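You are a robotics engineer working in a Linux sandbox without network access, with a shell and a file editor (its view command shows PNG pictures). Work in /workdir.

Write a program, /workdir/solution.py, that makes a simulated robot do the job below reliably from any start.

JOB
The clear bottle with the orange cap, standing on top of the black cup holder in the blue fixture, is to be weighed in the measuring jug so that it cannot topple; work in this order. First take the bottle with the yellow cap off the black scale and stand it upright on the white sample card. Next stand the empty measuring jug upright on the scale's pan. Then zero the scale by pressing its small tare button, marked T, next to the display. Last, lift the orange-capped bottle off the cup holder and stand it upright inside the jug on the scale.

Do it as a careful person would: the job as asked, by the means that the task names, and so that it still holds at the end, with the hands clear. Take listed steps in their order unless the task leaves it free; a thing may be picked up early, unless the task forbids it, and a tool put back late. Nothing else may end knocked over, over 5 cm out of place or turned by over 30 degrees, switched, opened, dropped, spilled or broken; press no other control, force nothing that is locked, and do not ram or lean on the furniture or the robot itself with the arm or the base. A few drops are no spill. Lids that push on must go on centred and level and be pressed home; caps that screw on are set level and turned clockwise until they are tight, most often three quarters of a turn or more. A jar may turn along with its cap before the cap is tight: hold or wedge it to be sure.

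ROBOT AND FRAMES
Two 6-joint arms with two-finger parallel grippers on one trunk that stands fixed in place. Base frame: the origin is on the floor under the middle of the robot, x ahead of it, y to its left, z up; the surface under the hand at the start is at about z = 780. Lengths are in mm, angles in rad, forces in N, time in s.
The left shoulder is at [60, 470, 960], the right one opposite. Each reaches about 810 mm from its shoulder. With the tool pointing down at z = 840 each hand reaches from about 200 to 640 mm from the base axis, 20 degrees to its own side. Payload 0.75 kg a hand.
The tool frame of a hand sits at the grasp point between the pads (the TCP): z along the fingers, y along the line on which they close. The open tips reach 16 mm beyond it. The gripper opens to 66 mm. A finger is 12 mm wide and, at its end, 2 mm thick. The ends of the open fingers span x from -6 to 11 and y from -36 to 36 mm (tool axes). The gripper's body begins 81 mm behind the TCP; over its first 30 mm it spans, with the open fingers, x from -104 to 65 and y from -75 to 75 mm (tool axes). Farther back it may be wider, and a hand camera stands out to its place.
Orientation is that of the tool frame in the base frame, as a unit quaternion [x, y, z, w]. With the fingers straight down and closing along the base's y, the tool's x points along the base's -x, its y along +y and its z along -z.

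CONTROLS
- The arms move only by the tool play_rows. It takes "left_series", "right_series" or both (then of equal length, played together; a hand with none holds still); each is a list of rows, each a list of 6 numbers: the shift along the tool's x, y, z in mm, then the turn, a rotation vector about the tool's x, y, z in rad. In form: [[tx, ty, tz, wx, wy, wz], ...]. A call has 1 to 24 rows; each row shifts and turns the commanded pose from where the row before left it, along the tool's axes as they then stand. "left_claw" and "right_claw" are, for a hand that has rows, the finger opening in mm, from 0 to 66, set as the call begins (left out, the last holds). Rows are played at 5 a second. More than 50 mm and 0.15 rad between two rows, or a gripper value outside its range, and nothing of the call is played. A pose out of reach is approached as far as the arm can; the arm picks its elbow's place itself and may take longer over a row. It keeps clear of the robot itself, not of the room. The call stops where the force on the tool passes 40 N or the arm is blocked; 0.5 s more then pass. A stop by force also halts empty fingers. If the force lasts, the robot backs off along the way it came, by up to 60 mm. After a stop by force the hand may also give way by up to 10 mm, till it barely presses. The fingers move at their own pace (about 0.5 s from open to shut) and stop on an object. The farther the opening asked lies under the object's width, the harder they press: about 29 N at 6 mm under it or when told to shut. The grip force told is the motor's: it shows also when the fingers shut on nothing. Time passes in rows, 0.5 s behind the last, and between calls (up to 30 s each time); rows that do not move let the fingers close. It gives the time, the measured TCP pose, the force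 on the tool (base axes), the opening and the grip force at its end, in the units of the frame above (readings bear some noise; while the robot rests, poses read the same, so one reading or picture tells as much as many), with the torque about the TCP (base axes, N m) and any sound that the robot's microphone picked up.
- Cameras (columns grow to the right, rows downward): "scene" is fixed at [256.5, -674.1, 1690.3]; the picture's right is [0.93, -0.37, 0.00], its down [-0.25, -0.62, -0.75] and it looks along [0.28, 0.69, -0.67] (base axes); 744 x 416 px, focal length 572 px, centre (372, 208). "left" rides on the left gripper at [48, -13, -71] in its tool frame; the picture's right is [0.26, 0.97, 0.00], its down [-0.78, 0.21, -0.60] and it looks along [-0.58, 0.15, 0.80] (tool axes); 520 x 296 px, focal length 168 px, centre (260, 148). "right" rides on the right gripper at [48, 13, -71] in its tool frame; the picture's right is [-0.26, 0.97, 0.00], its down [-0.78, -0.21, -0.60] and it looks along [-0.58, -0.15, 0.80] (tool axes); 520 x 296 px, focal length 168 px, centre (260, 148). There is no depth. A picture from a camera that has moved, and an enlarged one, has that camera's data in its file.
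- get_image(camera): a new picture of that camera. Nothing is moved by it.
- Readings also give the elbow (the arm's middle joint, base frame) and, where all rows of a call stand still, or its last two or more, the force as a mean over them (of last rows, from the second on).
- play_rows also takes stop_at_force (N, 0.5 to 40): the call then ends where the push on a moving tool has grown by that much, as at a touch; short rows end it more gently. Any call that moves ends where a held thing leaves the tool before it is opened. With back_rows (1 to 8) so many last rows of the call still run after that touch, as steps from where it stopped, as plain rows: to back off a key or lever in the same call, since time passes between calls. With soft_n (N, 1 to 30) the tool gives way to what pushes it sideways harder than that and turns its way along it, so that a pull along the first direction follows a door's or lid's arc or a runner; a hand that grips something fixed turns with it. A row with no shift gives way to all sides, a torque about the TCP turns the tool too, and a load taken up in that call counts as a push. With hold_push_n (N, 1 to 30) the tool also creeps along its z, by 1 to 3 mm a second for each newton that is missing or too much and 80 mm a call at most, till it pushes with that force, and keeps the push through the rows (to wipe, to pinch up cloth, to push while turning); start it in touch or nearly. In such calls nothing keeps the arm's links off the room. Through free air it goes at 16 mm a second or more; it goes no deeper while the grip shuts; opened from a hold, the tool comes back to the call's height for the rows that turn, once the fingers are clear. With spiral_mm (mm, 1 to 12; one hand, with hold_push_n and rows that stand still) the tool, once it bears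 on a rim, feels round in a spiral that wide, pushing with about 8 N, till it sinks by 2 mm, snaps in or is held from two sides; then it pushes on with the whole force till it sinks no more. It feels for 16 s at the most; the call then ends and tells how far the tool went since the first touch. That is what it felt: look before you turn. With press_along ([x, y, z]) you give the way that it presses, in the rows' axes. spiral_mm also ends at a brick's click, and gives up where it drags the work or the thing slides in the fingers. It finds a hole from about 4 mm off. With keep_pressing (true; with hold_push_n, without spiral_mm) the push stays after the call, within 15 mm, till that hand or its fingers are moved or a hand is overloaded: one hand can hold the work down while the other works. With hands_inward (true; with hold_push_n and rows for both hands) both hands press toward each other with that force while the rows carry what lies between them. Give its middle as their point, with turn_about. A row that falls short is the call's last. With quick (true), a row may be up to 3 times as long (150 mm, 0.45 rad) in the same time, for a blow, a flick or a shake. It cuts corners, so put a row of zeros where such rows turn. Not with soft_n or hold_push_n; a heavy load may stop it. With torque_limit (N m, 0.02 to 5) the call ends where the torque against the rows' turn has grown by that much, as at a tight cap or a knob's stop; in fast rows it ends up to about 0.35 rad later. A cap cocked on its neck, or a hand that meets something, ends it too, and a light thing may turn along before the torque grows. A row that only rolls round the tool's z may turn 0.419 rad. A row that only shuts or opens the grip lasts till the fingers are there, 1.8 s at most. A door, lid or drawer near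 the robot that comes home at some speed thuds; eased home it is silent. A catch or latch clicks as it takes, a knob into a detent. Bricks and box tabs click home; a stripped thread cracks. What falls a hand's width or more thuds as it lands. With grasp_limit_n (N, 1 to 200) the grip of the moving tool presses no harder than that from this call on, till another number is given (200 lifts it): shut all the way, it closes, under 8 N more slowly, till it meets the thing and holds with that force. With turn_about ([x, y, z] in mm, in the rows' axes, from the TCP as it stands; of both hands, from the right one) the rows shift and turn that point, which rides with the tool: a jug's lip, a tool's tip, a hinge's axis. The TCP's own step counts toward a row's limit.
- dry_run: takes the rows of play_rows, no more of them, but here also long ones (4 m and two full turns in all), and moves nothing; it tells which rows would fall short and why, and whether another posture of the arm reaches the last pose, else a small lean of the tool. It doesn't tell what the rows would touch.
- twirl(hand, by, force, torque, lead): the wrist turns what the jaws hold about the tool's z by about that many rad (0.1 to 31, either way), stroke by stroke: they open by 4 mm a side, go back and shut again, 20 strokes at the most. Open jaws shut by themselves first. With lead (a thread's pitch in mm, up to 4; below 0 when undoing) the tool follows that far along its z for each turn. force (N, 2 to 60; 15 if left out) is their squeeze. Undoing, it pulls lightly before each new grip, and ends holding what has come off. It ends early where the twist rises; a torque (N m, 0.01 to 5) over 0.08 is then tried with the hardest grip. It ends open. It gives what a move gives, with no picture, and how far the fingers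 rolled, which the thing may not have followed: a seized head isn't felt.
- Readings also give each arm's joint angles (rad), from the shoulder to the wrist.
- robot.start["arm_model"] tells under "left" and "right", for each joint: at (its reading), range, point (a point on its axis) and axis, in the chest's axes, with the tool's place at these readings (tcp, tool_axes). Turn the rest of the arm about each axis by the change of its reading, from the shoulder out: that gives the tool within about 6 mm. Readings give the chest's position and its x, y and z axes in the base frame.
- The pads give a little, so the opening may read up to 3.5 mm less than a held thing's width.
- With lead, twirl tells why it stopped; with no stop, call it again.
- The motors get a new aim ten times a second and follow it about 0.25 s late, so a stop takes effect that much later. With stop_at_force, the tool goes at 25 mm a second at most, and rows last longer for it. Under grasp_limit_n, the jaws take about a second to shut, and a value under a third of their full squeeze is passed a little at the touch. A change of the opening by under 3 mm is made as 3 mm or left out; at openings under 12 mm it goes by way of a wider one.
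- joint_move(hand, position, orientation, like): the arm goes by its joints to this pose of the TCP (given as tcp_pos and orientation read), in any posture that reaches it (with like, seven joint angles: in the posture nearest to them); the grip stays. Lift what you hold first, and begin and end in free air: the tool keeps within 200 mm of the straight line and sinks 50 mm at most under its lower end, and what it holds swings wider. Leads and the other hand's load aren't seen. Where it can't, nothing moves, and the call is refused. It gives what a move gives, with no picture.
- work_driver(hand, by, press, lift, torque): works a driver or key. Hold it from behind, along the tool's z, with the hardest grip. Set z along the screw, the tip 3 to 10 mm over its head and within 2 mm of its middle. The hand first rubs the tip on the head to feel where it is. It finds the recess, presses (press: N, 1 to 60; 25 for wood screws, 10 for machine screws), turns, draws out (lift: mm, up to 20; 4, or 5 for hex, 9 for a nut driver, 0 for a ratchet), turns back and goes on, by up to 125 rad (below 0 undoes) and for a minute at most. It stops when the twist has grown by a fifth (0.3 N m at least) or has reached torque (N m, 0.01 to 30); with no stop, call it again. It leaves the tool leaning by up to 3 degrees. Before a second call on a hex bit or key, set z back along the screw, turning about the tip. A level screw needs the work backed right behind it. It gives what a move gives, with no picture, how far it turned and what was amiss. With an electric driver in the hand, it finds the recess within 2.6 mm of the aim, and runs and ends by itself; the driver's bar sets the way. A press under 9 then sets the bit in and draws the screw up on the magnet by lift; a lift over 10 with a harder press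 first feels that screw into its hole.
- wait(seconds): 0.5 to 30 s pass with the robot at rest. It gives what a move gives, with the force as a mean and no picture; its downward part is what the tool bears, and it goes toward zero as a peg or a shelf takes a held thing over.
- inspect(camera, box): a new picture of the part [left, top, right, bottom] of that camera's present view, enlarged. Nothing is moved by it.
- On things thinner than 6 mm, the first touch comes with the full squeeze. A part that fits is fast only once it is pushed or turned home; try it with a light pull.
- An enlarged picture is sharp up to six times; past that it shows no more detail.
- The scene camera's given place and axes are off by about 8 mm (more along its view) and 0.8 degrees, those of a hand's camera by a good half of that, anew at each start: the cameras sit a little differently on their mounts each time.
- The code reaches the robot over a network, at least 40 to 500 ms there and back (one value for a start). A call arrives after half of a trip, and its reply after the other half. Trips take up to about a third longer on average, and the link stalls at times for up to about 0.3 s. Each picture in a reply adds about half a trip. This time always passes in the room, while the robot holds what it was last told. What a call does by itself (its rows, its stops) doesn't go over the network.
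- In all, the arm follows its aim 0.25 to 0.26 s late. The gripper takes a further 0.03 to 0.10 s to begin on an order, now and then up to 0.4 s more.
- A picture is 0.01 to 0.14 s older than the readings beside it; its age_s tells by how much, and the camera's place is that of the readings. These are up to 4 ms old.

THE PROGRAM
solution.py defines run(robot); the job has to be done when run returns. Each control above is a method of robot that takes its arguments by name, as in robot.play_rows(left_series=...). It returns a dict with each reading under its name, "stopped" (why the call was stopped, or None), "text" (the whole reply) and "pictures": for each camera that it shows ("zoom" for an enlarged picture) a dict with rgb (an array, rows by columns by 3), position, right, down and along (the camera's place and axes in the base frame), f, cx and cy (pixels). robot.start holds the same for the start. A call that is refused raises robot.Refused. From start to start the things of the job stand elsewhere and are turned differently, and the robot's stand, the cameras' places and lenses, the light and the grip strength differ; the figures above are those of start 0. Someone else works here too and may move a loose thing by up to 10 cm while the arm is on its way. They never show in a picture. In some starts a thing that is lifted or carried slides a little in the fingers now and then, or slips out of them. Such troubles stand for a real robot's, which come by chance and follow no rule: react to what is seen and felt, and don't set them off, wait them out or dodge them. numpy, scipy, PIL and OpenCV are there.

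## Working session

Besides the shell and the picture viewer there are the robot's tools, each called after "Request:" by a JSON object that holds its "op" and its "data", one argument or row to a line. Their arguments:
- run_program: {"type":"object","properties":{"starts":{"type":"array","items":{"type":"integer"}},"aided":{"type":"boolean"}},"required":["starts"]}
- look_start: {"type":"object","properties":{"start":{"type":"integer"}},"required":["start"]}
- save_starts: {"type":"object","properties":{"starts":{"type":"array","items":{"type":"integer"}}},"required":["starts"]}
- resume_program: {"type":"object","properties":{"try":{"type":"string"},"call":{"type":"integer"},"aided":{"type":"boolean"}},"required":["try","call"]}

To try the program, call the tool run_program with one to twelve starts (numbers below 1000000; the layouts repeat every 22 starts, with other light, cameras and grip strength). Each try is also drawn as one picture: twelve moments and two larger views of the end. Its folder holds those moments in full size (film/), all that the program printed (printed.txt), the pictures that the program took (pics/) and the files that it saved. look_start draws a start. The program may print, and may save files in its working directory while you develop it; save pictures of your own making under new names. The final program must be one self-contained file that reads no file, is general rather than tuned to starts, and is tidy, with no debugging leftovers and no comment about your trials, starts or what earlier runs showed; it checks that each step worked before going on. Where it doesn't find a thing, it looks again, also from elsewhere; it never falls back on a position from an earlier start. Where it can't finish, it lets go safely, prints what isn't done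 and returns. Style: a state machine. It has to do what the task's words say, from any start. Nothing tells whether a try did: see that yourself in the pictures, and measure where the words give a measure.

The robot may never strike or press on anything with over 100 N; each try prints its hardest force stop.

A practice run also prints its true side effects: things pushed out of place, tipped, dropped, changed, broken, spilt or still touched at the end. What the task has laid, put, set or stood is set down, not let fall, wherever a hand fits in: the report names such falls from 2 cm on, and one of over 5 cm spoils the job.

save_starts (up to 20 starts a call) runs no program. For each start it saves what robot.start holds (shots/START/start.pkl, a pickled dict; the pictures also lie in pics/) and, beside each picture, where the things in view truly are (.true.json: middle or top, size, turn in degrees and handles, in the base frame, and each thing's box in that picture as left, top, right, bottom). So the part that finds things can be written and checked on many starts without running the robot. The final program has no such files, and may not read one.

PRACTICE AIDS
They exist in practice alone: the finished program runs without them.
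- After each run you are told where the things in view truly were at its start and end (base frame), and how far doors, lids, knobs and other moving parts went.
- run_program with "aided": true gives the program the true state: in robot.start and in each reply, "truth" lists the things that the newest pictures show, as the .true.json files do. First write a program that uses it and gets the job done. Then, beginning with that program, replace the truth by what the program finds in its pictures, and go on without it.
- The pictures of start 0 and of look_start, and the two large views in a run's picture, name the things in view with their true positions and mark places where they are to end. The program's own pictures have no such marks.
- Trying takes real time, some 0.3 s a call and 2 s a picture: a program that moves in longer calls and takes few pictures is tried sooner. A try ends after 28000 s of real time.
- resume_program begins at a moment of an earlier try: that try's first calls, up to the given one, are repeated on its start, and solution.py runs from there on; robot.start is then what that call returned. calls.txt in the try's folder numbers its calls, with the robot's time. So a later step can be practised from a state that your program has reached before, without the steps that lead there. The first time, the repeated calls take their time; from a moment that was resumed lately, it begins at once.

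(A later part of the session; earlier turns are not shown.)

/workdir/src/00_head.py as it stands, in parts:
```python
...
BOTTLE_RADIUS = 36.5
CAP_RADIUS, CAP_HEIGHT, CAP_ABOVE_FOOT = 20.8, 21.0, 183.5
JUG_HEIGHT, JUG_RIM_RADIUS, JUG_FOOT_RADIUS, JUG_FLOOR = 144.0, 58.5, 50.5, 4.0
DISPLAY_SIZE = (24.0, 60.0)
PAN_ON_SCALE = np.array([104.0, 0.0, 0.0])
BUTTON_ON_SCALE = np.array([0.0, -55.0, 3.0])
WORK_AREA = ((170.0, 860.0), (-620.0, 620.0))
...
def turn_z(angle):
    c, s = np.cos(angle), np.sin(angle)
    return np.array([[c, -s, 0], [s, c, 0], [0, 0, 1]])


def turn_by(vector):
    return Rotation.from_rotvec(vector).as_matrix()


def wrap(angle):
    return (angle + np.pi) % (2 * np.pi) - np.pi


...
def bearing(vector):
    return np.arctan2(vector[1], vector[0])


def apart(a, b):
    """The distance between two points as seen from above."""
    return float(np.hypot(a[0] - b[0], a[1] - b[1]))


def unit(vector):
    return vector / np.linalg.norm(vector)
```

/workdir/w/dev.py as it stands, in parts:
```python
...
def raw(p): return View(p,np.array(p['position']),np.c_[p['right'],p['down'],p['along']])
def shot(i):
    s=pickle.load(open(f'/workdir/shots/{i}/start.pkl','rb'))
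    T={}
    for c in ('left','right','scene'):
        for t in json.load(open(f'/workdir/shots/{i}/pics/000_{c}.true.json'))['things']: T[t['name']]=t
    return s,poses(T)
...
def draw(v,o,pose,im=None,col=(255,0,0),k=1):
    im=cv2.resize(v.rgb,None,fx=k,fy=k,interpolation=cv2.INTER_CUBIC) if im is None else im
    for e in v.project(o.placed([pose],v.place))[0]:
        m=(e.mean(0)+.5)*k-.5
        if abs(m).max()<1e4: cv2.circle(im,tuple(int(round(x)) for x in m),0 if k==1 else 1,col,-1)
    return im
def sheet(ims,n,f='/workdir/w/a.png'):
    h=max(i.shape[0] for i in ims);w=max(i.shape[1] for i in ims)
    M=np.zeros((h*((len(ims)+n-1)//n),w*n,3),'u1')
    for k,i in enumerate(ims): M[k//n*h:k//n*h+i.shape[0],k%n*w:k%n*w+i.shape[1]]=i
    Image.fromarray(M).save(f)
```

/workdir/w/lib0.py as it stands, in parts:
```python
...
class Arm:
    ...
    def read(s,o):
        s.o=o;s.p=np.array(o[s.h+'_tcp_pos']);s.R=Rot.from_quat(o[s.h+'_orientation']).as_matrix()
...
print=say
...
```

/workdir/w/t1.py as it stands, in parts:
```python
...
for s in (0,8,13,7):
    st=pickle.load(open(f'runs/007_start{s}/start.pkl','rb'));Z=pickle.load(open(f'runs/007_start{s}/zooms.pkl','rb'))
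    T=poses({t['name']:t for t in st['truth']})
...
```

View /workdir/w/a.png

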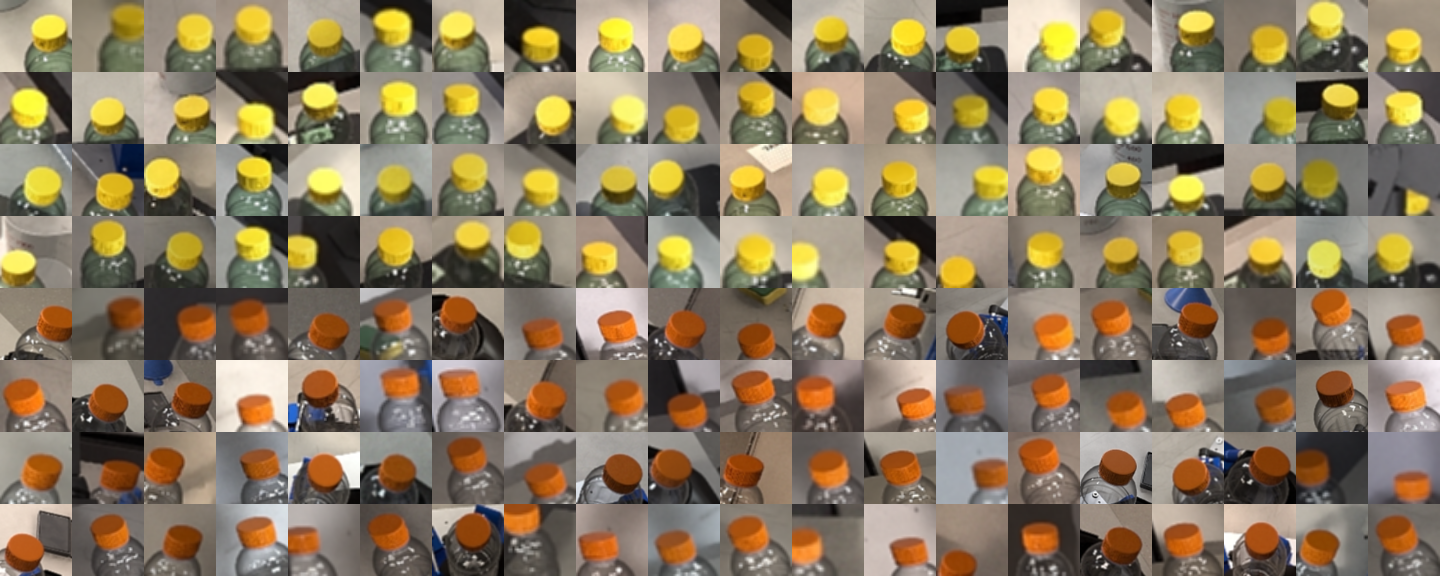

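```bash
cd /workdir && cat > src/10_vision.py <<'E'
# ---------------------------------------------------------------------------------- pictures

class View:
    """A picture together with the place and axes (right, down, along) of its camera."""

    def __init__(self, picture, place, axes):
        self.rgb = np.ascontiguousarray(picture["rgb"], np.uint8)
        self.size = np.array(self.rgb.shape[1::-1])
        self.f = picture["f"]
        self.centre = np.array([picture["cx"], picture["cy"]]) - 0.5
        self.place, self.axes = place, axes
        self.free = np.ones(self.rgb.shape[:2], np.float32)
        self._edges = {}

    def local(self, points):
        return (points - self.place) @ self.axes

    def project(self, points):
        local = self.local(points)
        return self.centre + self.f * local[..., :2] / np.maximum(local[..., 2:], 1.0)

    def pixels_per_mm(self, point):
        return self.f / max(self.local(point)[2], 30.0)

    def hide(self, corners):
        """Leave out the part of the picture that a body with these corners covers."""
        hull = cv2.convexHull(np.clip(self.project(corners), -5000, 5000).astype(np.int32))
        cv2.fillConvexPoly(self.free, hull, 0.0)
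        cv2.polylines(self.free, [hull], True, 0.0, 7)

    def sample(self, image, points):
        """The values of an image of this view where the points (rows, columns, 3) show."""
        pixels = np.clip(self.project(points), -10, 10000).astype(np.float32)
        return cv2.remap(image, pixels, None, cv2.INTER_LINEAR)

    def shows(self, points):
        """The share of the points that lies in the picture and not behind the fingers."""
        return float(self.sample(self.free, np.reshape(points, (1, -1, 3))).mean())

    def tones(self, hues=None):
        """The picture on a log scale or, given a range of hues, how strongly it has those."""
        image = self.rgb.astype(np.float32)
        if hues is None:
            return np.log(image + 16)
        hue, saturation, value = cv2.split(cv2.cvtColor(image, cv2.COLOR_RGB2HSV))
        inside = np.clip(np.minimum(hue - hues[0], hues[1] - hue) / 3 + 0.5, 0, 1)
        return (inside * np.maximum((saturation - 0.33) * value - 3, 0) / 40)[..., None]

    def edges(self, hues, blur):
        """Edge directions as doubled-angle vectors whose length hardly depends on contrast."""
        blur = 0 if blur < 0.7 else min(round(2 * np.log2(blur)), 8) + 2
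        if (hues, 0) not in self._edges:
            image = cv2.GaussianBlur(self.tones(hues), (0, 0), 0.8)
            gx, gy = (np.atleast_3d(cv2.Sobel(image, -1, k, 1 - k)) for k in (1, 0))
            power = (gx * gx + gy * gy).sum(2)
            faint = 3 * np.median(power) + (0.003 if hues is None else 0.1)
            weight = self.free / (cv2.GaussianBlur(power, (0, 0), 2.0) + faint)
            field = np.dstack([(gx * gx - gy * gy).sum(2), 2 * (gx * gy).sum(2)])
            self._edges[hues, 0] = (field * weight[..., None]).astype(np.float32)
        if (hues, blur) not in self._edges:
            self._edges[hues, blur] = cv2.GaussianBlur(self._edges[hues, 0], (0, 0),
                                                       2 ** (blur / 2 - 1))
        return self._edges[hues, blur]


class Outline:
    """The edges of a thing as short strokes. Strokes that face the camera turn with the view."""

    def __init__(self, strokes, facing=(), hues=None, turning=True):
        self.strokes = np.concatenate([*strokes, *facing]).astype(np.float32)
        self.facing = np.arange(len(self.strokes)) >= sum(map(len, strokes))
        self.hues, self.turning = hues, turning and bool(strokes)
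        self.size = float(np.linalg.norm(self.strokes[..., :2], axis=-1).mean())

    def placed(self, poses, eye):
        """The strokes' ends for poses (x, y, z, yaw), as (pose, stroke, end, xyz)."""
        poses = np.asarray(poses, np.float32)
        towards = np.arctan2(eye[1] - poses[:, 1], eye[0] - poses[:, 0]).astype(np.float32)
        yaw = np.where(self.facing, towards[:, None], poses[:, 3:4])[..., None]
        c, s, (x, y, z) = np.cos(yaw), np.sin(yaw), np.moveaxis(self.strokes, -1, 0)
        turned = np.stack(np.broadcast_arrays(c * x - s * y, s * x + c * y, z), -1)
        return turned + poses[:, None, None, :3]

    def match(self, view, poses, blur=0):
        """How well the picture's edges follow the strokes, for each pose."""
        scores = []
        for first in range(0, len(poses), 2000):
            ends = view.project(self.placed(poses[first:first + 2000], view.place))
            middle = np.clip((ends[:, :, 0] + ends[:, :, 1]) / 2, -10, 10000).astype(np.float32)
            dx, dy = np.moveaxis(ends[:, :, 1] - ends[:, :, 0], -1, 0)
            seen = cv2.remap(view.edges(self.hues, blur), middle, None, cv2.INTER_LINEAR)
            along = seen[..., 0] * (dy * dy - dx * dx) - seen[..., 1] * 2 * dx * dy
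            scores.append((along / (dx * dx + dy * dy + 1e-9)).mean(1))
        return np.concatenate(scores)

    def refine(self, view, pose, step, loose=False):
        """Climb to the best pose nearby, at its height or (loose) also at another distance."""
        pose = np.array(pose, float)
        scale = view.pixels_per_mm(pose[:3])
        moves = np.eye(4)[:2]
        if loose:
            sight = pose[:3] - view.place
            across = unit(np.cross(sight, view.axes[:, 1]))
            moves = np.c_[[across, unit(np.cross(sight, across)), 0.7 * sight / self.size],
                          np.zeros(3)]
        if self.turning:
            moves = np.vstack([moves, [0, 0, 0, 1.2 / self.size]])
        pattern = np.array(list(itertools.product((0, -1, 1), repeat=len(moves)))) @ moves
        while step * scale > 0.1:
            for _ in range(4):
                best = self.match(view, pose + step * pattern, step * scale).argmax()
                pose = pose + step * pattern[best]
                if best == 0:
                    break
            step *= 0.6
        return pose, float(self.match(view, pose[None])[0])

    def search(self, view, area, z, yaws, step, count):
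        """The most promising poses on a grid over an area at height z."""
        xs, ys = (np.arange(low, high + step, step) for low, high in area)
        poses = np.stack(np.meshgrid(xs, ys, [z], yaws, indexing="ij"), -1).reshape(-1, 4)
        blur = 0.6 * step * view.pixels_per_mm(poses.mean(0)[:3])
        scores = self.match(view, poses, blur).reshape(len(xs), len(ys), -1)
        peaks = np.flatnonzero(scores == maximum_filter(scores, (5, 5, 3), mode="wrap"))
        return poses[peaks[np.argsort(-scores.ravel()[peaks])[:count]]]


def line(points, spacing):
    """Strokes along a chain of points."""
    points = np.asarray(points, float)
    run = np.r_[0, np.cumsum(np.linalg.norm(np.diff(points, axis=0), axis=1))]
    count = max(round(run[-1] / spacing), 1)
    at = (np.arange(count)[:, None] + [0.4, 0.6]) * run[-1] / count
    return np.stack([np.interp(at, run, points[:, k]) for k in range(3)], -1)


def arc(radius, z, start=0, end=360, centre=(0, 0)):
    angles = deg(np.linspace(start, end, 73))
    return np.c_[centre[0] + radius * np.cos(angles), centre[1] + radius * np.sin(angles),
                 np.full(len(angles), float(z))]


def rectangle(length, width, x=0.0, corner=0.0):
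    signs = ((1, 1), (-1, 1), (-1, -1), (1, -1))
    points = np.vstack([arc(corner, 0, 90 * k, 90 * k + 90,
                            (x + sx * (length / 2 - corner), sy * (width / 2 - corner)))
                        for k, (sx, sy) in enumerate(signs)])
    return np.vstack([points, points[:1]])


def jug_rim():
    from_spout = np.abs(np.linspace(-180, 180, 73))
    return arc(JUG_RIM_RADIUS + 12.5 * np.exp(-(from_spout / 22) ** 2), 0)


def jug_handle(spacing):
    flat = [[(60, y, -13), (84, y, -13), (94, y, -18), (98, y, -30), (94, y, -108)]
            for y in (-8.5, 8.5)]
    slim = [[(98 + x, 0, -30), (94 + x, 0, -108)] for x in (-3.5, 3.5)]
    return [line(edge, spacing) for edge in flat + slim]


def flanks(top_radius, top, foot_radius, foot, spacing):
    """The two sides and the near half of the foot of an upright round body."""
    sides = [[(1, s * top_radius, top), (1, s * foot_radius, foot)] for s in (-1, 1)]
    return [line(edge, spacing) for edge in sides + [arc(foot_radius, foot, -90, 90)]]


def cap_outline(hues, spacing):
    top = CAP_HEIGHT / 2
    return Outline([], [line(arc(CAP_RADIUS, top), spacing)]
                   + flanks(CAP_RADIUS, top, CAP_RADIUS, -top, spacing), hues)
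E
cat > src/15_things.py <<'E'


class Kind:
    """How a thing is recognised: a rough outline to search with and a fine one to measure with.

    The patch, if there is one, is a rectangle of the thing that stands out from its surroundings.
    """

    def __init__(self, name, rough, fine, step, yaws=1, patch=None):
        self.name, self.rough, self.fine, self.step, self.patch = name, rough, fine, step, patch
        self.yaws = np.arange(yaws) * 2 * np.pi / yaws

    def contrast(self, view, pose):
        tones = view.tones(self.fine.hues).mean(2)
        rings = [line(rectangle(*np.multiply(self.patch, share)), 3)[:, 0] for share in (0.8, 1.4)]
        inner, outer = (view.sample(tones, (ring @ turn_z(pose[3]).T + pose[:3])[None])
                        for ring in rings)
        return float(np.median(inner) - np.median(outer))

    def candidates(self, view, area, z, count):
        """The best fitting poses in an area, with their scores."""
        found = []
        yaws = self.yaws if self.rough.turning else [0.0]
        for pose in self.rough.search(view, area, z, yaws, self.step, count):
            pose = self.rough.refine(view, pose, self.step / 2)[0]
            if self.fine.turning and not self.rough.turning:
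                turned = np.c_[np.tile(pose[:3], (len(self.yaws), 1)), self.yaws]
                pose = turned[self.fine.match(view, turned, 3 * view.pixels_per_mm(pose[:3])).argmax()]
            found.append(self.fine.refine(view, pose, self.step / 4))
        return sorted(found, key=lambda fit: -fit[1])


CARD_SIZE = (127.0, 76.0)
JUG_FLANKS = (JUG_RIM_RADIUS - 0.5, -6, JUG_FOOT_RADIUS, -JUG_HEIGHT)
SCALE_TOP = rectangle(218, 168, 86, 20)
YELLOW = Kind("the yellow-capped bottle", cap_outline((37, 68), 8), cap_outline((37, 68), 2), 6,
              patch=(36, 36))
ORANGE = Kind("the orange-capped bottle", cap_outline((12, 33), 8), cap_outline((12, 33), 2), 6,
              patch=(36, 36))
CARD = Kind("the card", Outline([line(rectangle(*CARD_SIZE), 16)]),
            Outline([line(rectangle(*CARD_SIZE), 4)]), 10, 40, CARD_SIZE)
JUG = Kind("the jug", Outline([], [line(arc(JUG_RIM_RADIUS, 0), 12)] + flanks(*JUG_FLANKS, 14)),
           Outline([line(jug_rim(), 4)] + jug_handle(9), flanks(*JUG_FLANKS, 8)), 8, 72)
SCALE = Kind("the scale", Outline([line(SCALE_TOP, 28), line(rectangle(*DISPLAY_SIZE), 12)]),
             Outline([line(SCALE_TOP, 10), line(rectangle(*DISPLAY_SIZE), 2.5),
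                      line(arc(9, 3, centre=BUTTON_ON_SCALE[:2]), 5)]), 12, 48, DISPLAY_SIZE)
E
cat > w/t3.py <<'E'
exec(open('/workdir/w/dev.py').read())
K=dict(yellow=YELLOW,orange=ORANGE,card=CARD,jug=JUG,scale=SCALE)
out={}
for i in range(int(sys.argv[1]),80,2):
    s,T=shot(i);v=raw(s['pictures']['scene'])
    for n,k in K.items():
        t=time.time();c=k.candidates(v,WORK_AREA,T[n][2],8)
        out[i,n]=([(p,sc,k.contrast(v,p) if k.patch else 0) for p,sc in c],T[n],time.time()-t)
pickle.dump(out,open(f'w/t3_{sys.argv[1]}.pkl','wb'))
E
cat > w/t3r.py <<'E'
exec(open('/workdir/w/dev.py').read())
O={**pickle.load(open('w/t3_0.pkl','rb')),**pickle.load(open('w/t3_1.pkl','rb'))}
np.set_printoptions(precision=2)
for n in ('yellow','orange','card','jug','scale'):
    good=[];bad=[];miss=[]
    for i in range(80):
        c,t,dt=O[i,n]
        g=[x for x in c if apart(x[0],t)<55];b=[x for x in c if apart(x[0],t)>=55]
        if g: good.append((g[0][1],g[0][2],np.degrees(wrap(2*(g[0][0][3]-t[3]))/2 if n=='card' else wrap(g[0][0][3]-t[3])),apart(g[0][0],t),dt))
        if b: bad.append(b[0][1:])
        if not g or (b and b[0][1]>g[0][1]*.85) or (n in('jug','scale') and abs(good[-1][2])>12): miss.append((i,np.round(good[-1][:3],2).tolist() if g else None,np.round(b[0][1:],2).tolist()))
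    print(n,'good (score,contrast,yaw,dist,time)\n',np.percentile(good,[0,5,50,100],axis=0),'\nbad',np.percentile(bad,[50,95,100],axis=0).tolist(),'\n',miss)
E
export OMP_NUM_THREADS=1; time (python3 w/t3.py 0 & python3 w/t3.py 1; wait); python3 w/t3r.py
```

```text
yellow good (score,contrast,yaw,dist,time)
 [[ 0.27  0.    0.    0.75  0.21]
 [ 1.11  1.26  0.    4.83  0.22]
 [ 1.35  2.14  0.   15.78  0.28]
 [ 1.75  3.2   0.   45.04  0.4 ]] 
bad [[0.4096374203099733, 0.0], [0.6569048531818396, 0.2779730081558226], [0.7729513998804491, 0.534695029258728]] 
 [(59, [0.27, 0.0, 0.0], [0.77, 0.19])]
orange good (score,contrast,yaw,dist,time)
 [[ 0.17  0.    0.    1.69  0.22]
 [ 0.7   0.75  0.    4.2   0.23]
 [ 1.34  2.18  0.   16.95  0.27]
 [ 1.84  3.2   0.   52.86  0.43]] 
bad [[0.2985874883647527, 0.0], [0.6261011104973659, 0.5961588472127913], [1.4244752521911497, 2.848444700241089]] 
 [(26, [0.29, 0.0, 0.0], [1.21, 2.85]), (59, [0.17, 0.0, 0.0], [0.75, 1.77]), (67, [0.17, 0.0, 0.0], [1.42, 1.0])]
card good (score,contrast,yaw,dist,time)
 [[ 1.44  0.08  2.22  3.12  1.85]
 [ 1.75  0.16  2.84  4.65  1.87]
 [ 2.15  0.31  3.97 15.32  2.15]
 [ 2.43  0.39  5.65 44.8   3.02]] 
bad [[1.168559758092291, -0.6353989839553833], [1.5830371711487874, 0.19120137691497796], [1.6703232602868507, 1.0745034217834473]] 
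 [(14, [1.44, 0.08, 4.58], [1.31, -0.92])]
jug good (score,contrast,yaw,dist,time)
 [[   0.78    0.   -156.25    1.24    0.27]
 [   0.9     0.     -7.19    3.86    0.28]
 [   1.15    0.      0.41   14.7     0.33]
 [   1.46    0.    173.34   41.07    0.5 ]] 
bad [[0.729134726507388, 0.0], [0.985591794180363, 0.0], [1.0992009568128815, 0.0]] 
 [(1, [1.13, 0.0, 1.11], [1.04, 0.0]), (14, [1.05, 0.0, -1.38], [0.91, 0.0]), (22, [1.16, 0.0, 21.43], [0.53, 0.0]), (28, [0.92, 0.0, -1.0], [0.79, 0.0]), (33, [1.0, 0.0, 4.58], [0.9, 0.0]), (37, [1.04, 0.0, -1.8], [0.93, 0.0]), (38, [0.9, 0.0, -156.25], [0.63, 0.0]), (49, None, [0.76, 0.0]), (51, [0.86, 0.0, 173.34], [0.75, 0.0]), (59, [0.78, 0.0, -0.82], [0.72, 0.0]), (66, [1.27, 0.0, -143.0], [0.78, 0.0]), (70, [1.15, 0.0, -4.21], [0.98, 0.0]), (78, [1.09, 0.0, -30.57], [0.59, 0.0]), (79, [1.16, 0.0, -2.84], [1.1, 0.0])]
scale good (score,contrast,yaw,dist,time)
 [[ 1.12  0.29 -1.65  0.62  2.49]
 [ 1.37  0.81 -1.2   4.96  2.55]
 [ 1.69  1.28 -0.12 15.46  2.98]
 [ 2.03  1.42  2.   42.15  3.99]] 
bad [[0.9415187301280826, -0.01698124408721924], [1.1159685842926315, 0.37536102533340443], [1.1782238478223435, 0.6607151031494141]] 
 []
real	4m19.580s
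user	8m19.873s
sys	0m0.770s
```

```bash
cd /workdir && cat > w/t3v.py <<'E'
exec(open('/workdir/w/dev.py').read())
K=dict(yellow=YELLOW,orange=ORANGE,card=CARD,jug=JUG,scale=SCALE)
O={**pickle.load(open('w/t3_0.pkl','rb')),**pickle.load(open('w/t3_1.pkl','rb'))}
ims=[]
low=sorted(range(80),key=lambda i:O[i,'orange'][0][0][1])[:5]
print([(i,round(O[i,'orange'][0][0][1],2)) for i in low])
for i,n,r in [(i,'orange',60) for i in [26,67]+low[:4]]+[(i,'jug',150) for i in (49,38,51,66,78,22)]:
    s,T=shot(i);v=raw(s['pictures']['scene']);c,t,_=O[i,n]
    p=c[0][0] if apart(c[0][0],t)<100 else t
    im=draw(v,K[n].fine,p,k=4,col=(0,0,255));u=v.project(p[:3]-[0,0,60*(n=='jug')])*4;h=int(r*4*v.pixels_per_mm(t[:3])*.8)
    ims.append(cv2.resize(cv2.getRectSubPix(im,(2*h,2*h),(float(u[0]),float(u[1]))),(250,250),interpolation=cv2.INTER_AREA))
    print(i,n,(c[0][0]-t)[:2],v.place)
sheet(ims,6)
ims=[]
for i in (1,79,49,59):
    s,T=shot(i);v=raw(s['pictures']['scene']);im=None
    for p,_,_ in O[i,'jug'][0][:2]: im=draw(v,JUG.fine,p,im)
    ims.append(im)
sheet(ims,2,'w/b.png')
E
python3 w/t3v.py
```

```text
[(53, 0.66), (72, 0.71), (59, 0.75), (64, 0.86), (23, 0.91)]
26 orange [ 10.4 -67.3] [ 696.   806.7 1452.9]
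67 orange [ 47.7 -46.3] [ 222.9  605.4 1797.3]
53 orange [-17.4  22.5] [ 783.6 1097.4 1655.2]
72 orange [ 0.9 47.2] [ 843.2  643.9 1495.9]
59 orange [-32.5  56.2] [ 147.9 1094.9 1682.5]
64 orange [28.  -3.6] [ 664.3  932.3 1552.2]
49 jug [  76.2 -220.4] [ 369.6 -537.6 1829.1]
38 jug [-3.  11.9] [1122.5 -107.9 1623.3]
51 jug [2.8 8.5] [ 593.5  835.1 2078.9]
66 jug [-7.4 25.3] [ 860.4 -394.1 1782.1]
78 jug [-13.1  -1.6] [ -68.8 -425.5 1822.8]
22 jug [ 18.3 -16.9] [ 420.5 -737.3 1643.3]
```

View /workdir/w/a.png

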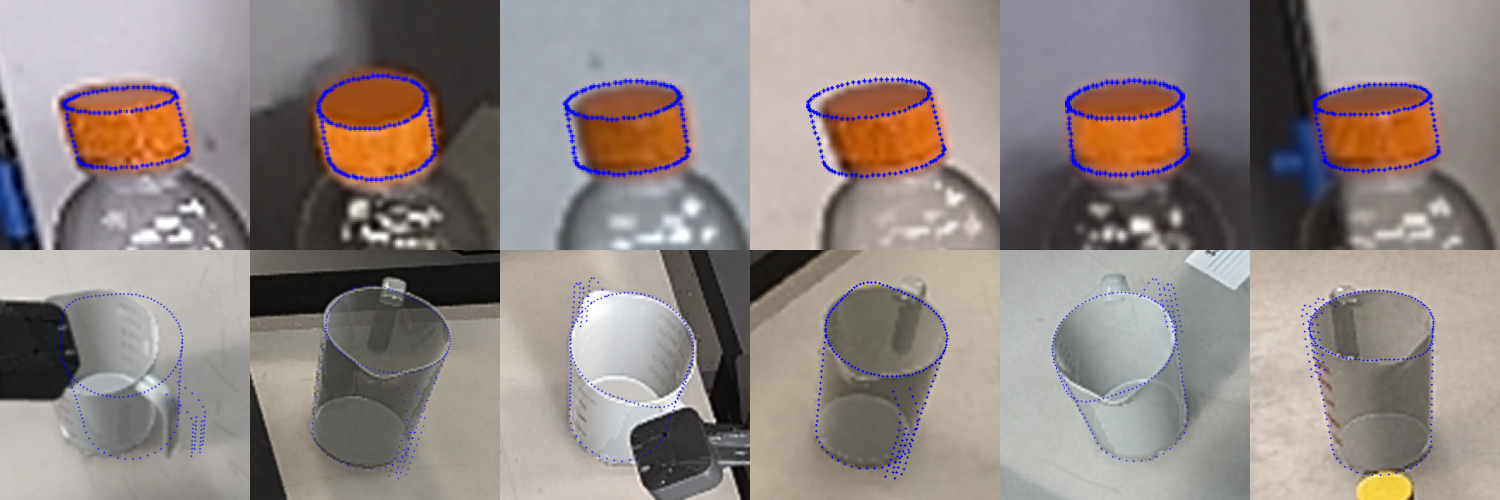

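View /workdir/w/b.png

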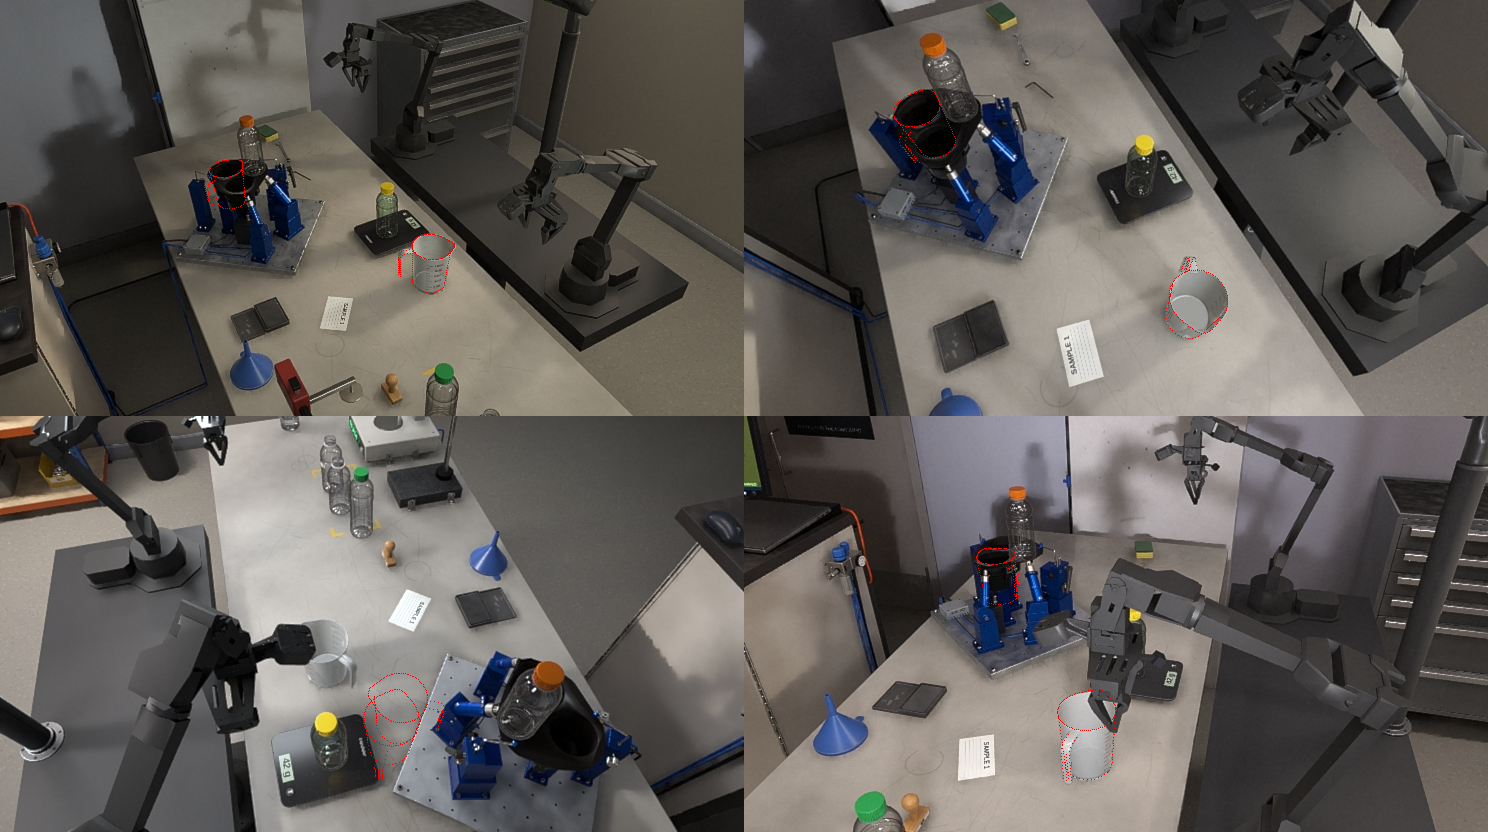

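```bash
cd /workdir && cat > w/pnp.py <<'E'
exec(open('/workdir/w/dev.py').read())
K=dict(yellow=YELLOW,orange=ORANGE,card=CARD,jug=JUG,scale=SCALE)
O={**pickle.load(open('w/t3_0.pkl','rb')),**pickle.load(open('w/t3_1.pkl','rb'))}
D=[]
for i in range(80):
    if i in (49,59): continue
    s,T=shot(i);v=raw(s['pictures']['scene']);d=dict(i=i,place=v.place,axes=v.axes,m={},T=T)
    for n,k in K.items():
        c=[x for x in O[i,n][0] if apart(x[0],T[n])<90];p=c[0][0].copy()
        if n=='jug': p[3]=T[n][3]
        p,sc=k.fine.refine(v,p,1.5,loose=n in('yellow','orange'))
        d['m'][n]=v.local(p[:3])
    D.append(d)
def res(c,d,off):
    A=turn_by(c[:3]/1000)@d['axes'];pl=d['place']+c[3:];r=[]
    for j,n in enumerate(K):
        t=d['T'][n];l=(t[:3]+turn_z(t[3])@off[j]-pl)@A;m=d['m'][n]
        r+=list(l[:2]-m[:2]*l[2]/m[2])
    return np.r_[np.array(r)/.6,c[:3]/14,c[3:]/10]
off=np.zeros((5,3));C=[]
Js=[];rs=[]
for d in D:
    c=least_squares(res,np.zeros(6),args=(d,off)).x;C.append(c)
    r=res(c,d,off);Jc=np.array([(res(c+e*1e-3,d,off)-r)/1e-3 for e in np.eye(6)]).T
    Jo=np.array([(res(c,d,off+e.reshape(5,3)*1e-3)-r)/1e-3 for e in np.eye(15)]).T
    N=np.eye(16)-Jc@np.linalg.pinv(Jc);Js.append(N@Jo);rs.append(N@r)
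J=np.vstack(Js);r=np.concatenate(rs);w=np.ones(15)*.3;w[8]=100;w[[0,1,3,4]]=5
off=-np.linalg.solve(J.T@J+np.diag(w**2),J.T@r).reshape(5,3)
np.set_printoptions(precision=2)
print(dict(zip(K,off.round(2).tolist())))
S=[least_squares(res,c,args=(d,off)) for c,d in zip(C,D)]
print('rms',np.std([s.fun[:10]*.6 for s in S],axis=0),'max',np.abs([s.fun[:10]*.6 for s in S]).max(0))
C=np.array([s.x for s in S]);loc=np.array([np.r_[d['axes'].T@c[:3],d['axes'].T@c[3:]] for c,d in zip(C,D)])
print('cam err sd',loc.std(0),'mean',loc.mean(0),'max',abs(loc).max(0))
for n in ('yellow','orange'): print(n,'range ratio',np.percentile([np.linalg.norm(d['m'][n])/np.linalg.norm(d['T'][n][:3]-d['place']-c[3:]) for c,d in zip(C,D)],[5,50,95]))
pickle.dump({d['i']:(d['place']+c[3:],turn_by(c[:3]/1000)@d['axes']) for c,d in zip(C,D)},open('w/cams.pkl','wb'))
E
python3 w/pnp.py
```

```text
{'yellow': [-0.25, 0.15, 0.33], 'orange': [-0.37, 0.0, -0.16], 'card': [0.11, -0.03, -0.0], 'jug': [0.07, 0.18, 1.43], 'scale': [-0.33, 0.12, 0.51]}
rms [0.46 0.39 0.21 0.18 0.41 0.43 0.77 0.51 0.26 0.35] max [1.53 1.7  0.56 0.48 1.49 1.42 2.73 1.51 0.78 0.96]
cam err sd [8.11 8.32 8.8  5.38 6.04 9.81] mean [ 0.84  0.26  1.95 -0.46 -0.45 -1.71] max [16.97 20.18 20.89 14.68 17.22 22.05]
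yellow range ratio [1.04 1.07 1.11]
orange range ratio [1.03 1.05 1.11]
```

```bash
cd /workdir
cat > w/shape.py <<'E'
exec(open('/workdir/w/dev.py').read())
cams=pickle.load(open('w/cams.pkl','rb'))
# rectify things in their own frame and average the pictures' edge strength
def crop(v,p,r):
    u=v.project(p);h=r*v.pixels_per_mm(p);a=np.maximum(u-h,0).astype(int);b=(u+h).astype(int)
    w=View(dict(rgb=v.rgb[a[1]:b[1],a[0]:b[0]],f=v.f,cx=v.centre[0]+.5-a[0],cy=v.centre[1]+.5-a[1]),v.place,v.axes);return w
V={n:[] for n in('jug','card','scale')}
for i,(pl,ax) in cams.items():
    s,T=shot(i);v=View(s['pictures']['scene'],pl,ax)
    T['jug'][2]=TABLE_Z+145.2;T['scale'][2]+=.5;T['card'][3]+=deg(4)
    for n,k,r in(('jug',JUG,200),('card',CARD,100),('scale',SCALE,260)):
        w=crop(v,T[n][:3],r);V[n].append([w,T[n].copy()])
Z={n:[] for n in('jug','card','scale','yellow','orange')}
for s in (0,8,13,7):
    st=pickle.load(open(f'runs/007_start{s}/start.pkl','rb'));zz=pickle.load(open(f'runs/007_start{s}/zooms.pkl','rb'))
    T=poses({t['name']:t for t in st['truth']});T['jug'][2]=TABLE_Z+145.2;T['scale'][2]+=.5;T['card'][3]+=deg(4)
    for n,z in zip(('jug','scale','yellow','card','orange'),zz): Z[n].append([View(z,*cams[s]),T[n].copy()])
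pickle.dump({n:[(w.rgb,w.f,w.centre,w.place,w.axes,p) for w,p in L] for n,L in V.items()},open('w/crops.pkl','wb'))
pickle.dump({n:[(w.rgb,w.f,w.centre,w.place,w.axes,p) for w,p in L] for n,L in Z.items()},open('w/zcrops.pkl','wb'))
# mean edge power in planes of the jug
ims=[]
g=np.stack(np.meshgrid(np.arange(-80,110,.5),np.arange(-75,75,.5)),-1)
def mean(pts):
    A=0
    for w,p in V['jug']:
        e=np.linalg.norm(w.edges(None,0),axis=2);A=A+w.sample(e,pts@turn_z(p[3]).T+p[:3])
    A=A/len(V['jug']);return np.repeat(np.clip(A*130,0,255).astype('u1')[...,None],3,2)
for z in (0,-3,-13,-141):
    ims.append(mean(np.dstack([g,np.full(g.shape[:2],z)])))
g=np.stack(np.meshgrid(np.arange(-80,110,.5),-np.arange(0,150,.5)+3),-1)
for y in (0,8): ims.append(mean(np.dstack([g[...,0],np.full(g.shape[:2],y),g[...,1]])))
sheet(ims,3)
E
python3 w/shape.py
```

```text
(no output)
```

View /workdir/w/a.png

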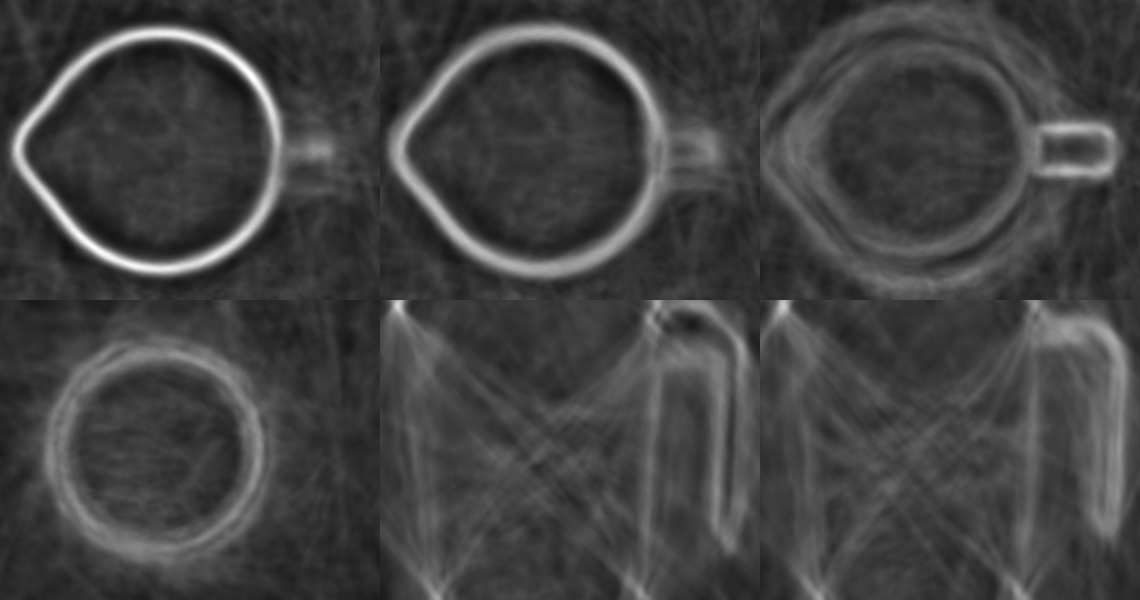

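```bash
cd /workdir && cat > w/shape2.py <<'E'
exec(open('/workdir/w/dev.py').read())
def load(f): return {n:[[View(dict(rgb=r,f=f_,cx=c[0]+.5,cy=c[1]+.5),pl,ax),p] for r,f_,c,pl,ax,p in L] for n,L in pickle.load(open(f,'rb')).items()}
V=load('w/crops.pkl');Z=load('w/zcrops.pkl')
def fit(make,a,L,label,loose=False,rounds=3):
    a=np.array(a,float)
    for it in range(rounds):
        O=make(a)
        for x in L: x[1]=O.refine(x[0],x[1],1,loose)[0]
        f=lambda a:(lambda O:np.mean([O.match(w,p[None])[0] for w,p in L]))(make(a))
        for step in ((2,1,.5) if it==0 else (1,.5,.2)):
            for j in range(len(a)): a=max([a+np.eye(len(a))[j]*step*d for d in(0,-1,1)],key=f)
    print(label,a.round(1).tolist(),round(f(a),2));return a
def jug(a):
    R,A,W,foot,fz,w,z1,x2,x3,x4,th,fl,flz,top=a
    fs=np.abs(np.linspace(-180,180,73))
    rim=arc(R+A*np.exp(-(fs/W)**2),0)
    flat=[[(62,y,z1),(x2,y,z1),(x3-3,y,z1-6),(x3,y,z1-20),(x4,y,-108)] for y in(-w,w)]
    slim=[[(x3+x,0,-33),(x4+x,0,-108)] for x in(-th,th)]
    return Outline([line(rim,4)]+[line(e,9) for e in flat+slim],flanks(top,-6,foot,fz,8)+[line(arc(fl,flz,90,270),12)])
if __name__=='__main__':
    for L,l in((V,'full'),(Z,'zoom')):
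        fit(jug,[58.5,12.5,22,50.5,-144,10,-13,84,96,94,4,48,-141,57.5],L['jug'],'jug '+l)
        fit(lambda a:Outline([line(rectangle(*a),4)]),[127,76],L['card'],'card '+l)
        fit(lambda a:Outline([line(rectangle(a[0],a[1],a[2],a[3])+[0,0,a[4]],10),line(rectangle(a[5],a[6]),2.5),line(arc(a[7],a[10],centre=a[8:10]),5)]),[218,168,86,20,0,24,60,9,0,-55,3],L['scale'],'scale '+l)
    for n,hues in(('yellow',(37,68)),('orange',(12,33))):
        for x in Z[n]: x[1]=cap_outline(hues,2).refine(x[0],x[1],4)[0]
        fit(lambda a:Outline([],[line(arc(a[0],a[1]/2),2)]+flanks(a[2],a[1]/2,a[2],-a[1]/2,2),hues),[20.8,21,20.8],Z[n],n)
E
time python3 w/shape2.py
```

```text
jug full [58.9, 12.1, 18.1, 50.3, -148.2, 10.7, -14.0, 85.2, 96.0, 93.7, 4.5, 48.7, -141.7, 59.0] 1.23
card full [127.7, 76.7] 2.28
scale full [219.2, 166.8, 86.5, 20.0, -0.7, 26.0, 61.0, 6.5, 0.5, -53.8, 2.8] 1.88
jug zoom [58.5, 12.7, 20.1, 50.0, -144.5, 10.0, -13.0, 86.3, 96.8, 93.8, 4.5, 49.5, -142.5, 58.8] 1.2
card zoom [127.5, 76.3] 2.54
scale zoom [218.2, 167.3, 86.5, 20.0, 0.0, 24.5, 60.5, 8.7, 0.1, -54.5, 2.1] 1.83
yellow [20.6, 20.6, 20.4] 1.59
orange [20.1, 21.5, 20.6] 1.56
real	0m12.915s
user	0m12.679s
sys	0m0.436s
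```

```bash
cd /workdir
python3 - <<'E'
import re
p='/workdir/src/00_head.py';s=open(p).read()
s=s.replace("CAP_RADIUS, CAP_HEIGHT, CAP_ABOVE_FOOT = 20.8, 21.0, 183.5","CAP_RADIUS, CAP_HEIGHT, CAP_ABOVE_FOOT = 20.6, 21.0, 183.5")
s=s.replace("144.0, 58.5, 50.5, 4.0","145.2, 58.7, 50.2, 4.0").replace("DISPLAY_SIZE = (24.0, 60.0)","CARD_SIZE = (127.4, 76.4)\nDISPLAY_SIZE = (24.5, 60.5)").replace("[0.0, -55.0, 3.0]","[0.0, -54.7, 2.5]")
open(p,'w').write(s)
p='/workdir/src/10_vision.py';s=open(p).read()
s=s.replace("12.5 * np.exp(-(from_spout / 22) ** 2)","12.4 * np.exp(-(from_spout / 19.5) ** 2)")
a=s.index("def jug_handle");b=s.index("def flanks")
s=s[:a]+'''def jug_handle():
    arm = [[(62, y, -13.5), (86, y, -13.5), (93.5, y, -19.5)] for y in (-10.3, 10.3)]
    bar = [[(96.5 + x, y, -33), (93.8 + x, y, -108)]
           for x, y in ((0, -10.3), (0, 10.3), (-4.5, 0), (4.5, 0))]
    return [line(edge, 3) for edge in arm] + [line(edge, 12) for edge in bar]


'''+s[b:]
open(p,'w').write(s)
p='/workdir/src/15_things.py';s=open(p).read()
s=s.replace("CARD_SIZE = (127.0, 76.0)\n","").replace("(JUG_RIM_RADIUS - 0.5, -6,","(JUG_RIM_RADIUS, -6,").replace("218, 168, 86, 20","218.5, 167.3, 86.5, 20").replace("line(jug_rim(), 4)] + jug_handle(9), flanks(*JUG_FLANKS, 8)","line(jug_rim(), 3)] + jug_handle(), flanks(*JUG_FLANKS, 12)").replace("arc(9, 3, centre","arc(8.7, 2.5, centre")
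open(p,'w').write(s)
E
cat > w/t4.py <<'E'
exec(open('/workdir/w/dev.py').read())
np.set_printoptions(precision=2)
def cands(k,view,area,z,count):
    found=[]
    for pose in k.rough.search(view,area,z,[0.],k.step,count):
        pose=k.rough.refine(view,pose,k.step/2)[0]
        c=k.fine.search(view,[(pose[0]-3,pose[0]+3),(pose[1]-3,pose[1]+3)],z,k.yaws,3,3)
        found.append(max((k.fine.refine(view,p,1.5) for p in c),key=lambda f:f[1]))
    return sorted(found,key=lambda f:-f[1])
def tone(v,p):
    pts=np.vstack([arc(r,0) for r in(20,40)])+p[:3];return np.median(v.sample(v.rgb,pts[None]).mean(2))
G=[];B=[]
for i in range(80):
    s,T=shot(i);v=raw(s['pictures']['scene']);t=T['jug']
    c=cands(JUG,v,WORK_AREA,t[2],8)
    g=[x for x in c if apart(x[0],t)<55]
    if g: G.append((i,g[0][1],tone(v,g[0][0]),np.degrees(wrap(g[0][0][3]-t[3]))))
    else: print('miss',i)
    B+=[(i,x[1],tone(v,x[0])) for x in c if apart(x[0],t)>=55]
G=np.array(G);B=np.array(B)
print(np.percentile(G,[0,5,50,100],axis=0));print('yaw wrong',G[abs(G[:,3])>10]);print('low',G[G[:,1]<1])
print('bad',B[B[:,1]>.9].tolist().__len__(),B[B[:,1]>.9][:,2].max());print(B[(B[:,2]>45)&(B[:,1]>.75)])
for s in (0,8,13,7):
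    st=pickle.load(open(f'runs/007_start{s}/start.pkl','rb'));Z=pickle.load(open(f'runs/007_start{s}/zooms.pkl','rb'));H=pickle.load(open(f'runs/007_start{s}/hand.pkl','rb'))
    t=poses({t['name']:t for t in st['truth']})['jug']
    for k,pic in enumerate([Z[0]]+[h[2] for h in H[:3]]):
        v=raw(pic);c=cands(JUG,v,[(t[0]-100,t[0]+100),(t[1]-100,t[1]+100)],t[2],3);p,sc=JUG.fine.refine(v,c[0][0],2,True)
        print(s,k,round(c[0][1],2),round(sc,2),(p-t)[:3],round(np.degrees(wrap(p[3]-t[3]))),[round(x[1],2) for x in c[1:]])
E
time python3 w/t4.py
```

```text
miss 49
[[  0.     0.84  82.    -7.27]
 [  3.9    1.06 107.2   -3.05]
 [ 39.     1.28 158.     0.07]
 [ 79.     1.57 227.67   7.93]]
yaw wrong []
low [[ 59.     0.84 184.83  -1.61]
 [ 67.     0.9  188.33  -0.64]
 [ 71.     0.97 218.     0.77]]
bad 15 14.5
[[14.    0.77 45.33]
 [72.    0.77 89.67]
 [74.    0.78 77.5 ]]
0 0 1.26 1.33 [21.91 -2.01  3.05] 0 [0.27, 0.24]
0 1 0.84 1.18 [ 1.98 -1.46 -9.86] -1 [0.4, 0.39]
0 2 0.51 0.98 [ 3.99  0.69 -7.32] -1 [0.33, 0.2]
0 3 0.62 0.63 [58.01 38.81 -2.18] 44 [0.48, 0.34]
8 0 1.26 1.37 [-8.48 -6.05 -4.16] 1 [0.3, 0.25]
8 1 0.93 1.0 [-2.   -7.86 -3.32] -1 [0.54, 0.22]
8 2 0.72 0.79 [-0.46 -5.35 -1.15] 0 [0.46, 0.34]
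8 3 0.79 0.88 [ 67.85 -61.28  -0.99] 33 [0.52, 0.24]
13 0 1.02 1.25 [  0.96  -9.11 -14.06] -2 [0.39, 0.2]
13 1 0.54 0.73 [-6.26 -0.69  8.59] -66 [0.38, 0.26]
13 2 0.48 0.71 [-5.92  3.3   6.31] 0 [0.27, 0.17]
13 3 1.05 1.1 [-0.68  8.6  -0.67] -7 [0.42, 0.32]
7 0 1.4 1.41 [7.32 8.38 1.05] 0 [0.36, 0.27]
7 1 1.23 1.23 [-2.75  1.55 -0.5 ] 2 [0.38, 0.36]
7 2 0.83 0.89 [-3.44  4.06  1.17] 1 [0.5, 0.4]
7 3 0.49 0.58 [-72.04  46.53   1.37] 36 [0.27, 0.24]
real	1m4.977s
user	1m4.529s
sys	0m1.892s
```

```bash
cd /workdir && cat > w/fix.py <<'E'
exec(open('/workdir/w/dev.py').read())
from collections import defaultdict
A=defaultdict(list);L={}
for i in range(80):
    s,T=shot(i);o=T['orange'];az=bearing(o[:2]-[60,-470])
    for c in ('left','right','scene'):
        for t in json.load(open(f'/workdir/shots/{i}/pics/000_{c}.true.json'))['things']:
            p=np.array(t.get('centre',t.get('top')));top=t['foot_top_z'][1] if 'foot_top_z' in t else p[2]
            d=turn_z(-az)@(p-o[:3]);A[t['name']].append(np.r_[p[:2],top,d[:2],apart(p,o)])
    L[i%22]=[apart(o,[60,-470]),apart(o,T['card']),apart(o,T['jug']),apart(o,T['scale'][:3]+PAN_ON_SCALE),apart(T['jug'],T['scale'][:3]+PAN_ON_SCALE),apart(T['jug'],T['card'])]
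np.set_printoptions(precision=0)
for n,v in A.items(): v=np.array(v);print(f'{n[:30]:30}',len(v),v.min(0),v.max(0))
print(np.sort(np.array(list(L.values())),axis=0).T)
E
python3 w/fix.py
```

```text
spare bottle with the yellow c 240 [ 311. -312.  989. -430.   82.  339.] [ 398.   70.  989. -219.  432.  507.]
test card                      240 [ 501.   42.  782. -141.  324.  336.] [723. 382. 782. 135. 651. 665.]
measuring jug                  240 [ 287.  -64.  925. -414.  300.  398.] [ 452.  384.  925. -114.  735.  764.]
bench scale pan                240 [ 311. -312.  798. -430.   82.  339.] [ 398.   70.  798. -219.  432.  507.]
bench scale tare button        207 [ 207. -367.  799. -541.   50.  437.] [ 294.   15.  799. -335.  406.  580.]
plastic bottle                 240 [ 731. -402. 1207.    0.    0.    0.] [ 779. -190. 1207.    0.    0.    0.]
bottle cap                     408 [ 311. -312.  992. -430.    0.    0.] [ 737.  673. 1210.  219.  952.  955.]
clamp lever                    204 [ 624. -395.  954. -154.   -1.  111.] [ 624. -245.  954. -107.   77.  155.]
hex key                        156 [ 520. -560.  785. -301. -176.  300.] [ 520. -410.  785. -266. -109.  342.]
brass thumb screw              24 [ 636. -402.  921. -137.   -1.  104.] [ 636. -302.  921. -103.   41.  139.]
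front hold-down finger         141 [ 696. -420. 1019.  -84.  -47.   54.] [ 696. -320. 1019.  -49.   41.   87.]
black star knob                36 [ 669. -376.  960. -107.   14.   81.] [ 669. -277.  960.  -76.   87.  117.]
tall bottle                    87 [ 563.  419. 1006.  -68.  701.  708.] [ 650.  560. 1006.  132.  940.  941.]
bench scale                    60 [ 293. -312.  798. -447.   85.  357.] [ 380. -153.  798. -320.  280.  511.]
jug                            60 [ 302.  -70.  784. -399.  298.  407.] [ 449.  370.  784. -105.  720.  738.]
sample bottle two              60 [523. 498. 971. -88. 827. 827.] [ 610.  680.  971.  130. 1012. 1013.]
sample bottle one              3 [610. 608. 971.  43. 935. 936.] [610. 608. 971.  43. 935. 936.]
[[701. 702. 703. 706. 706. 711. 711. 713. 713. 713. 717. 718. 720. 721. 722. 725. 725. 726. 727. 728. 729. 734.]
 [336. 353. 432. 443. 457. 477. 485. 488. 495. 521. 530. 533. 536. 554. 561. 569. 569. 594. 608. 640. 653. 665.]
 [407. 448. 465. 534. 540. 550. 573. 580. 611. 615. 621. 623. 627. 629. 654. 655. 682. 695. 712. 721. 738. 754.]
 [339. 341. 350. 356. 370. 378. 382. 393. 408. 408. 417. 417. 436. 437. 446. 451. 457. 469. 471. 495. 504. 507.]
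 [187. 201. 218. 229. 246. 249. 251. 255. 257. 266. 276. 283. 291. 291. 319. 326. 327. 338. 341. 353. 354. 360.]
 [187. 198. 215. 244. 246. 259. 263. 264. 270. 270. 274. 275. 293. 295. 296. 296. 299. 312. 350. 364. 367. 371.]]
```

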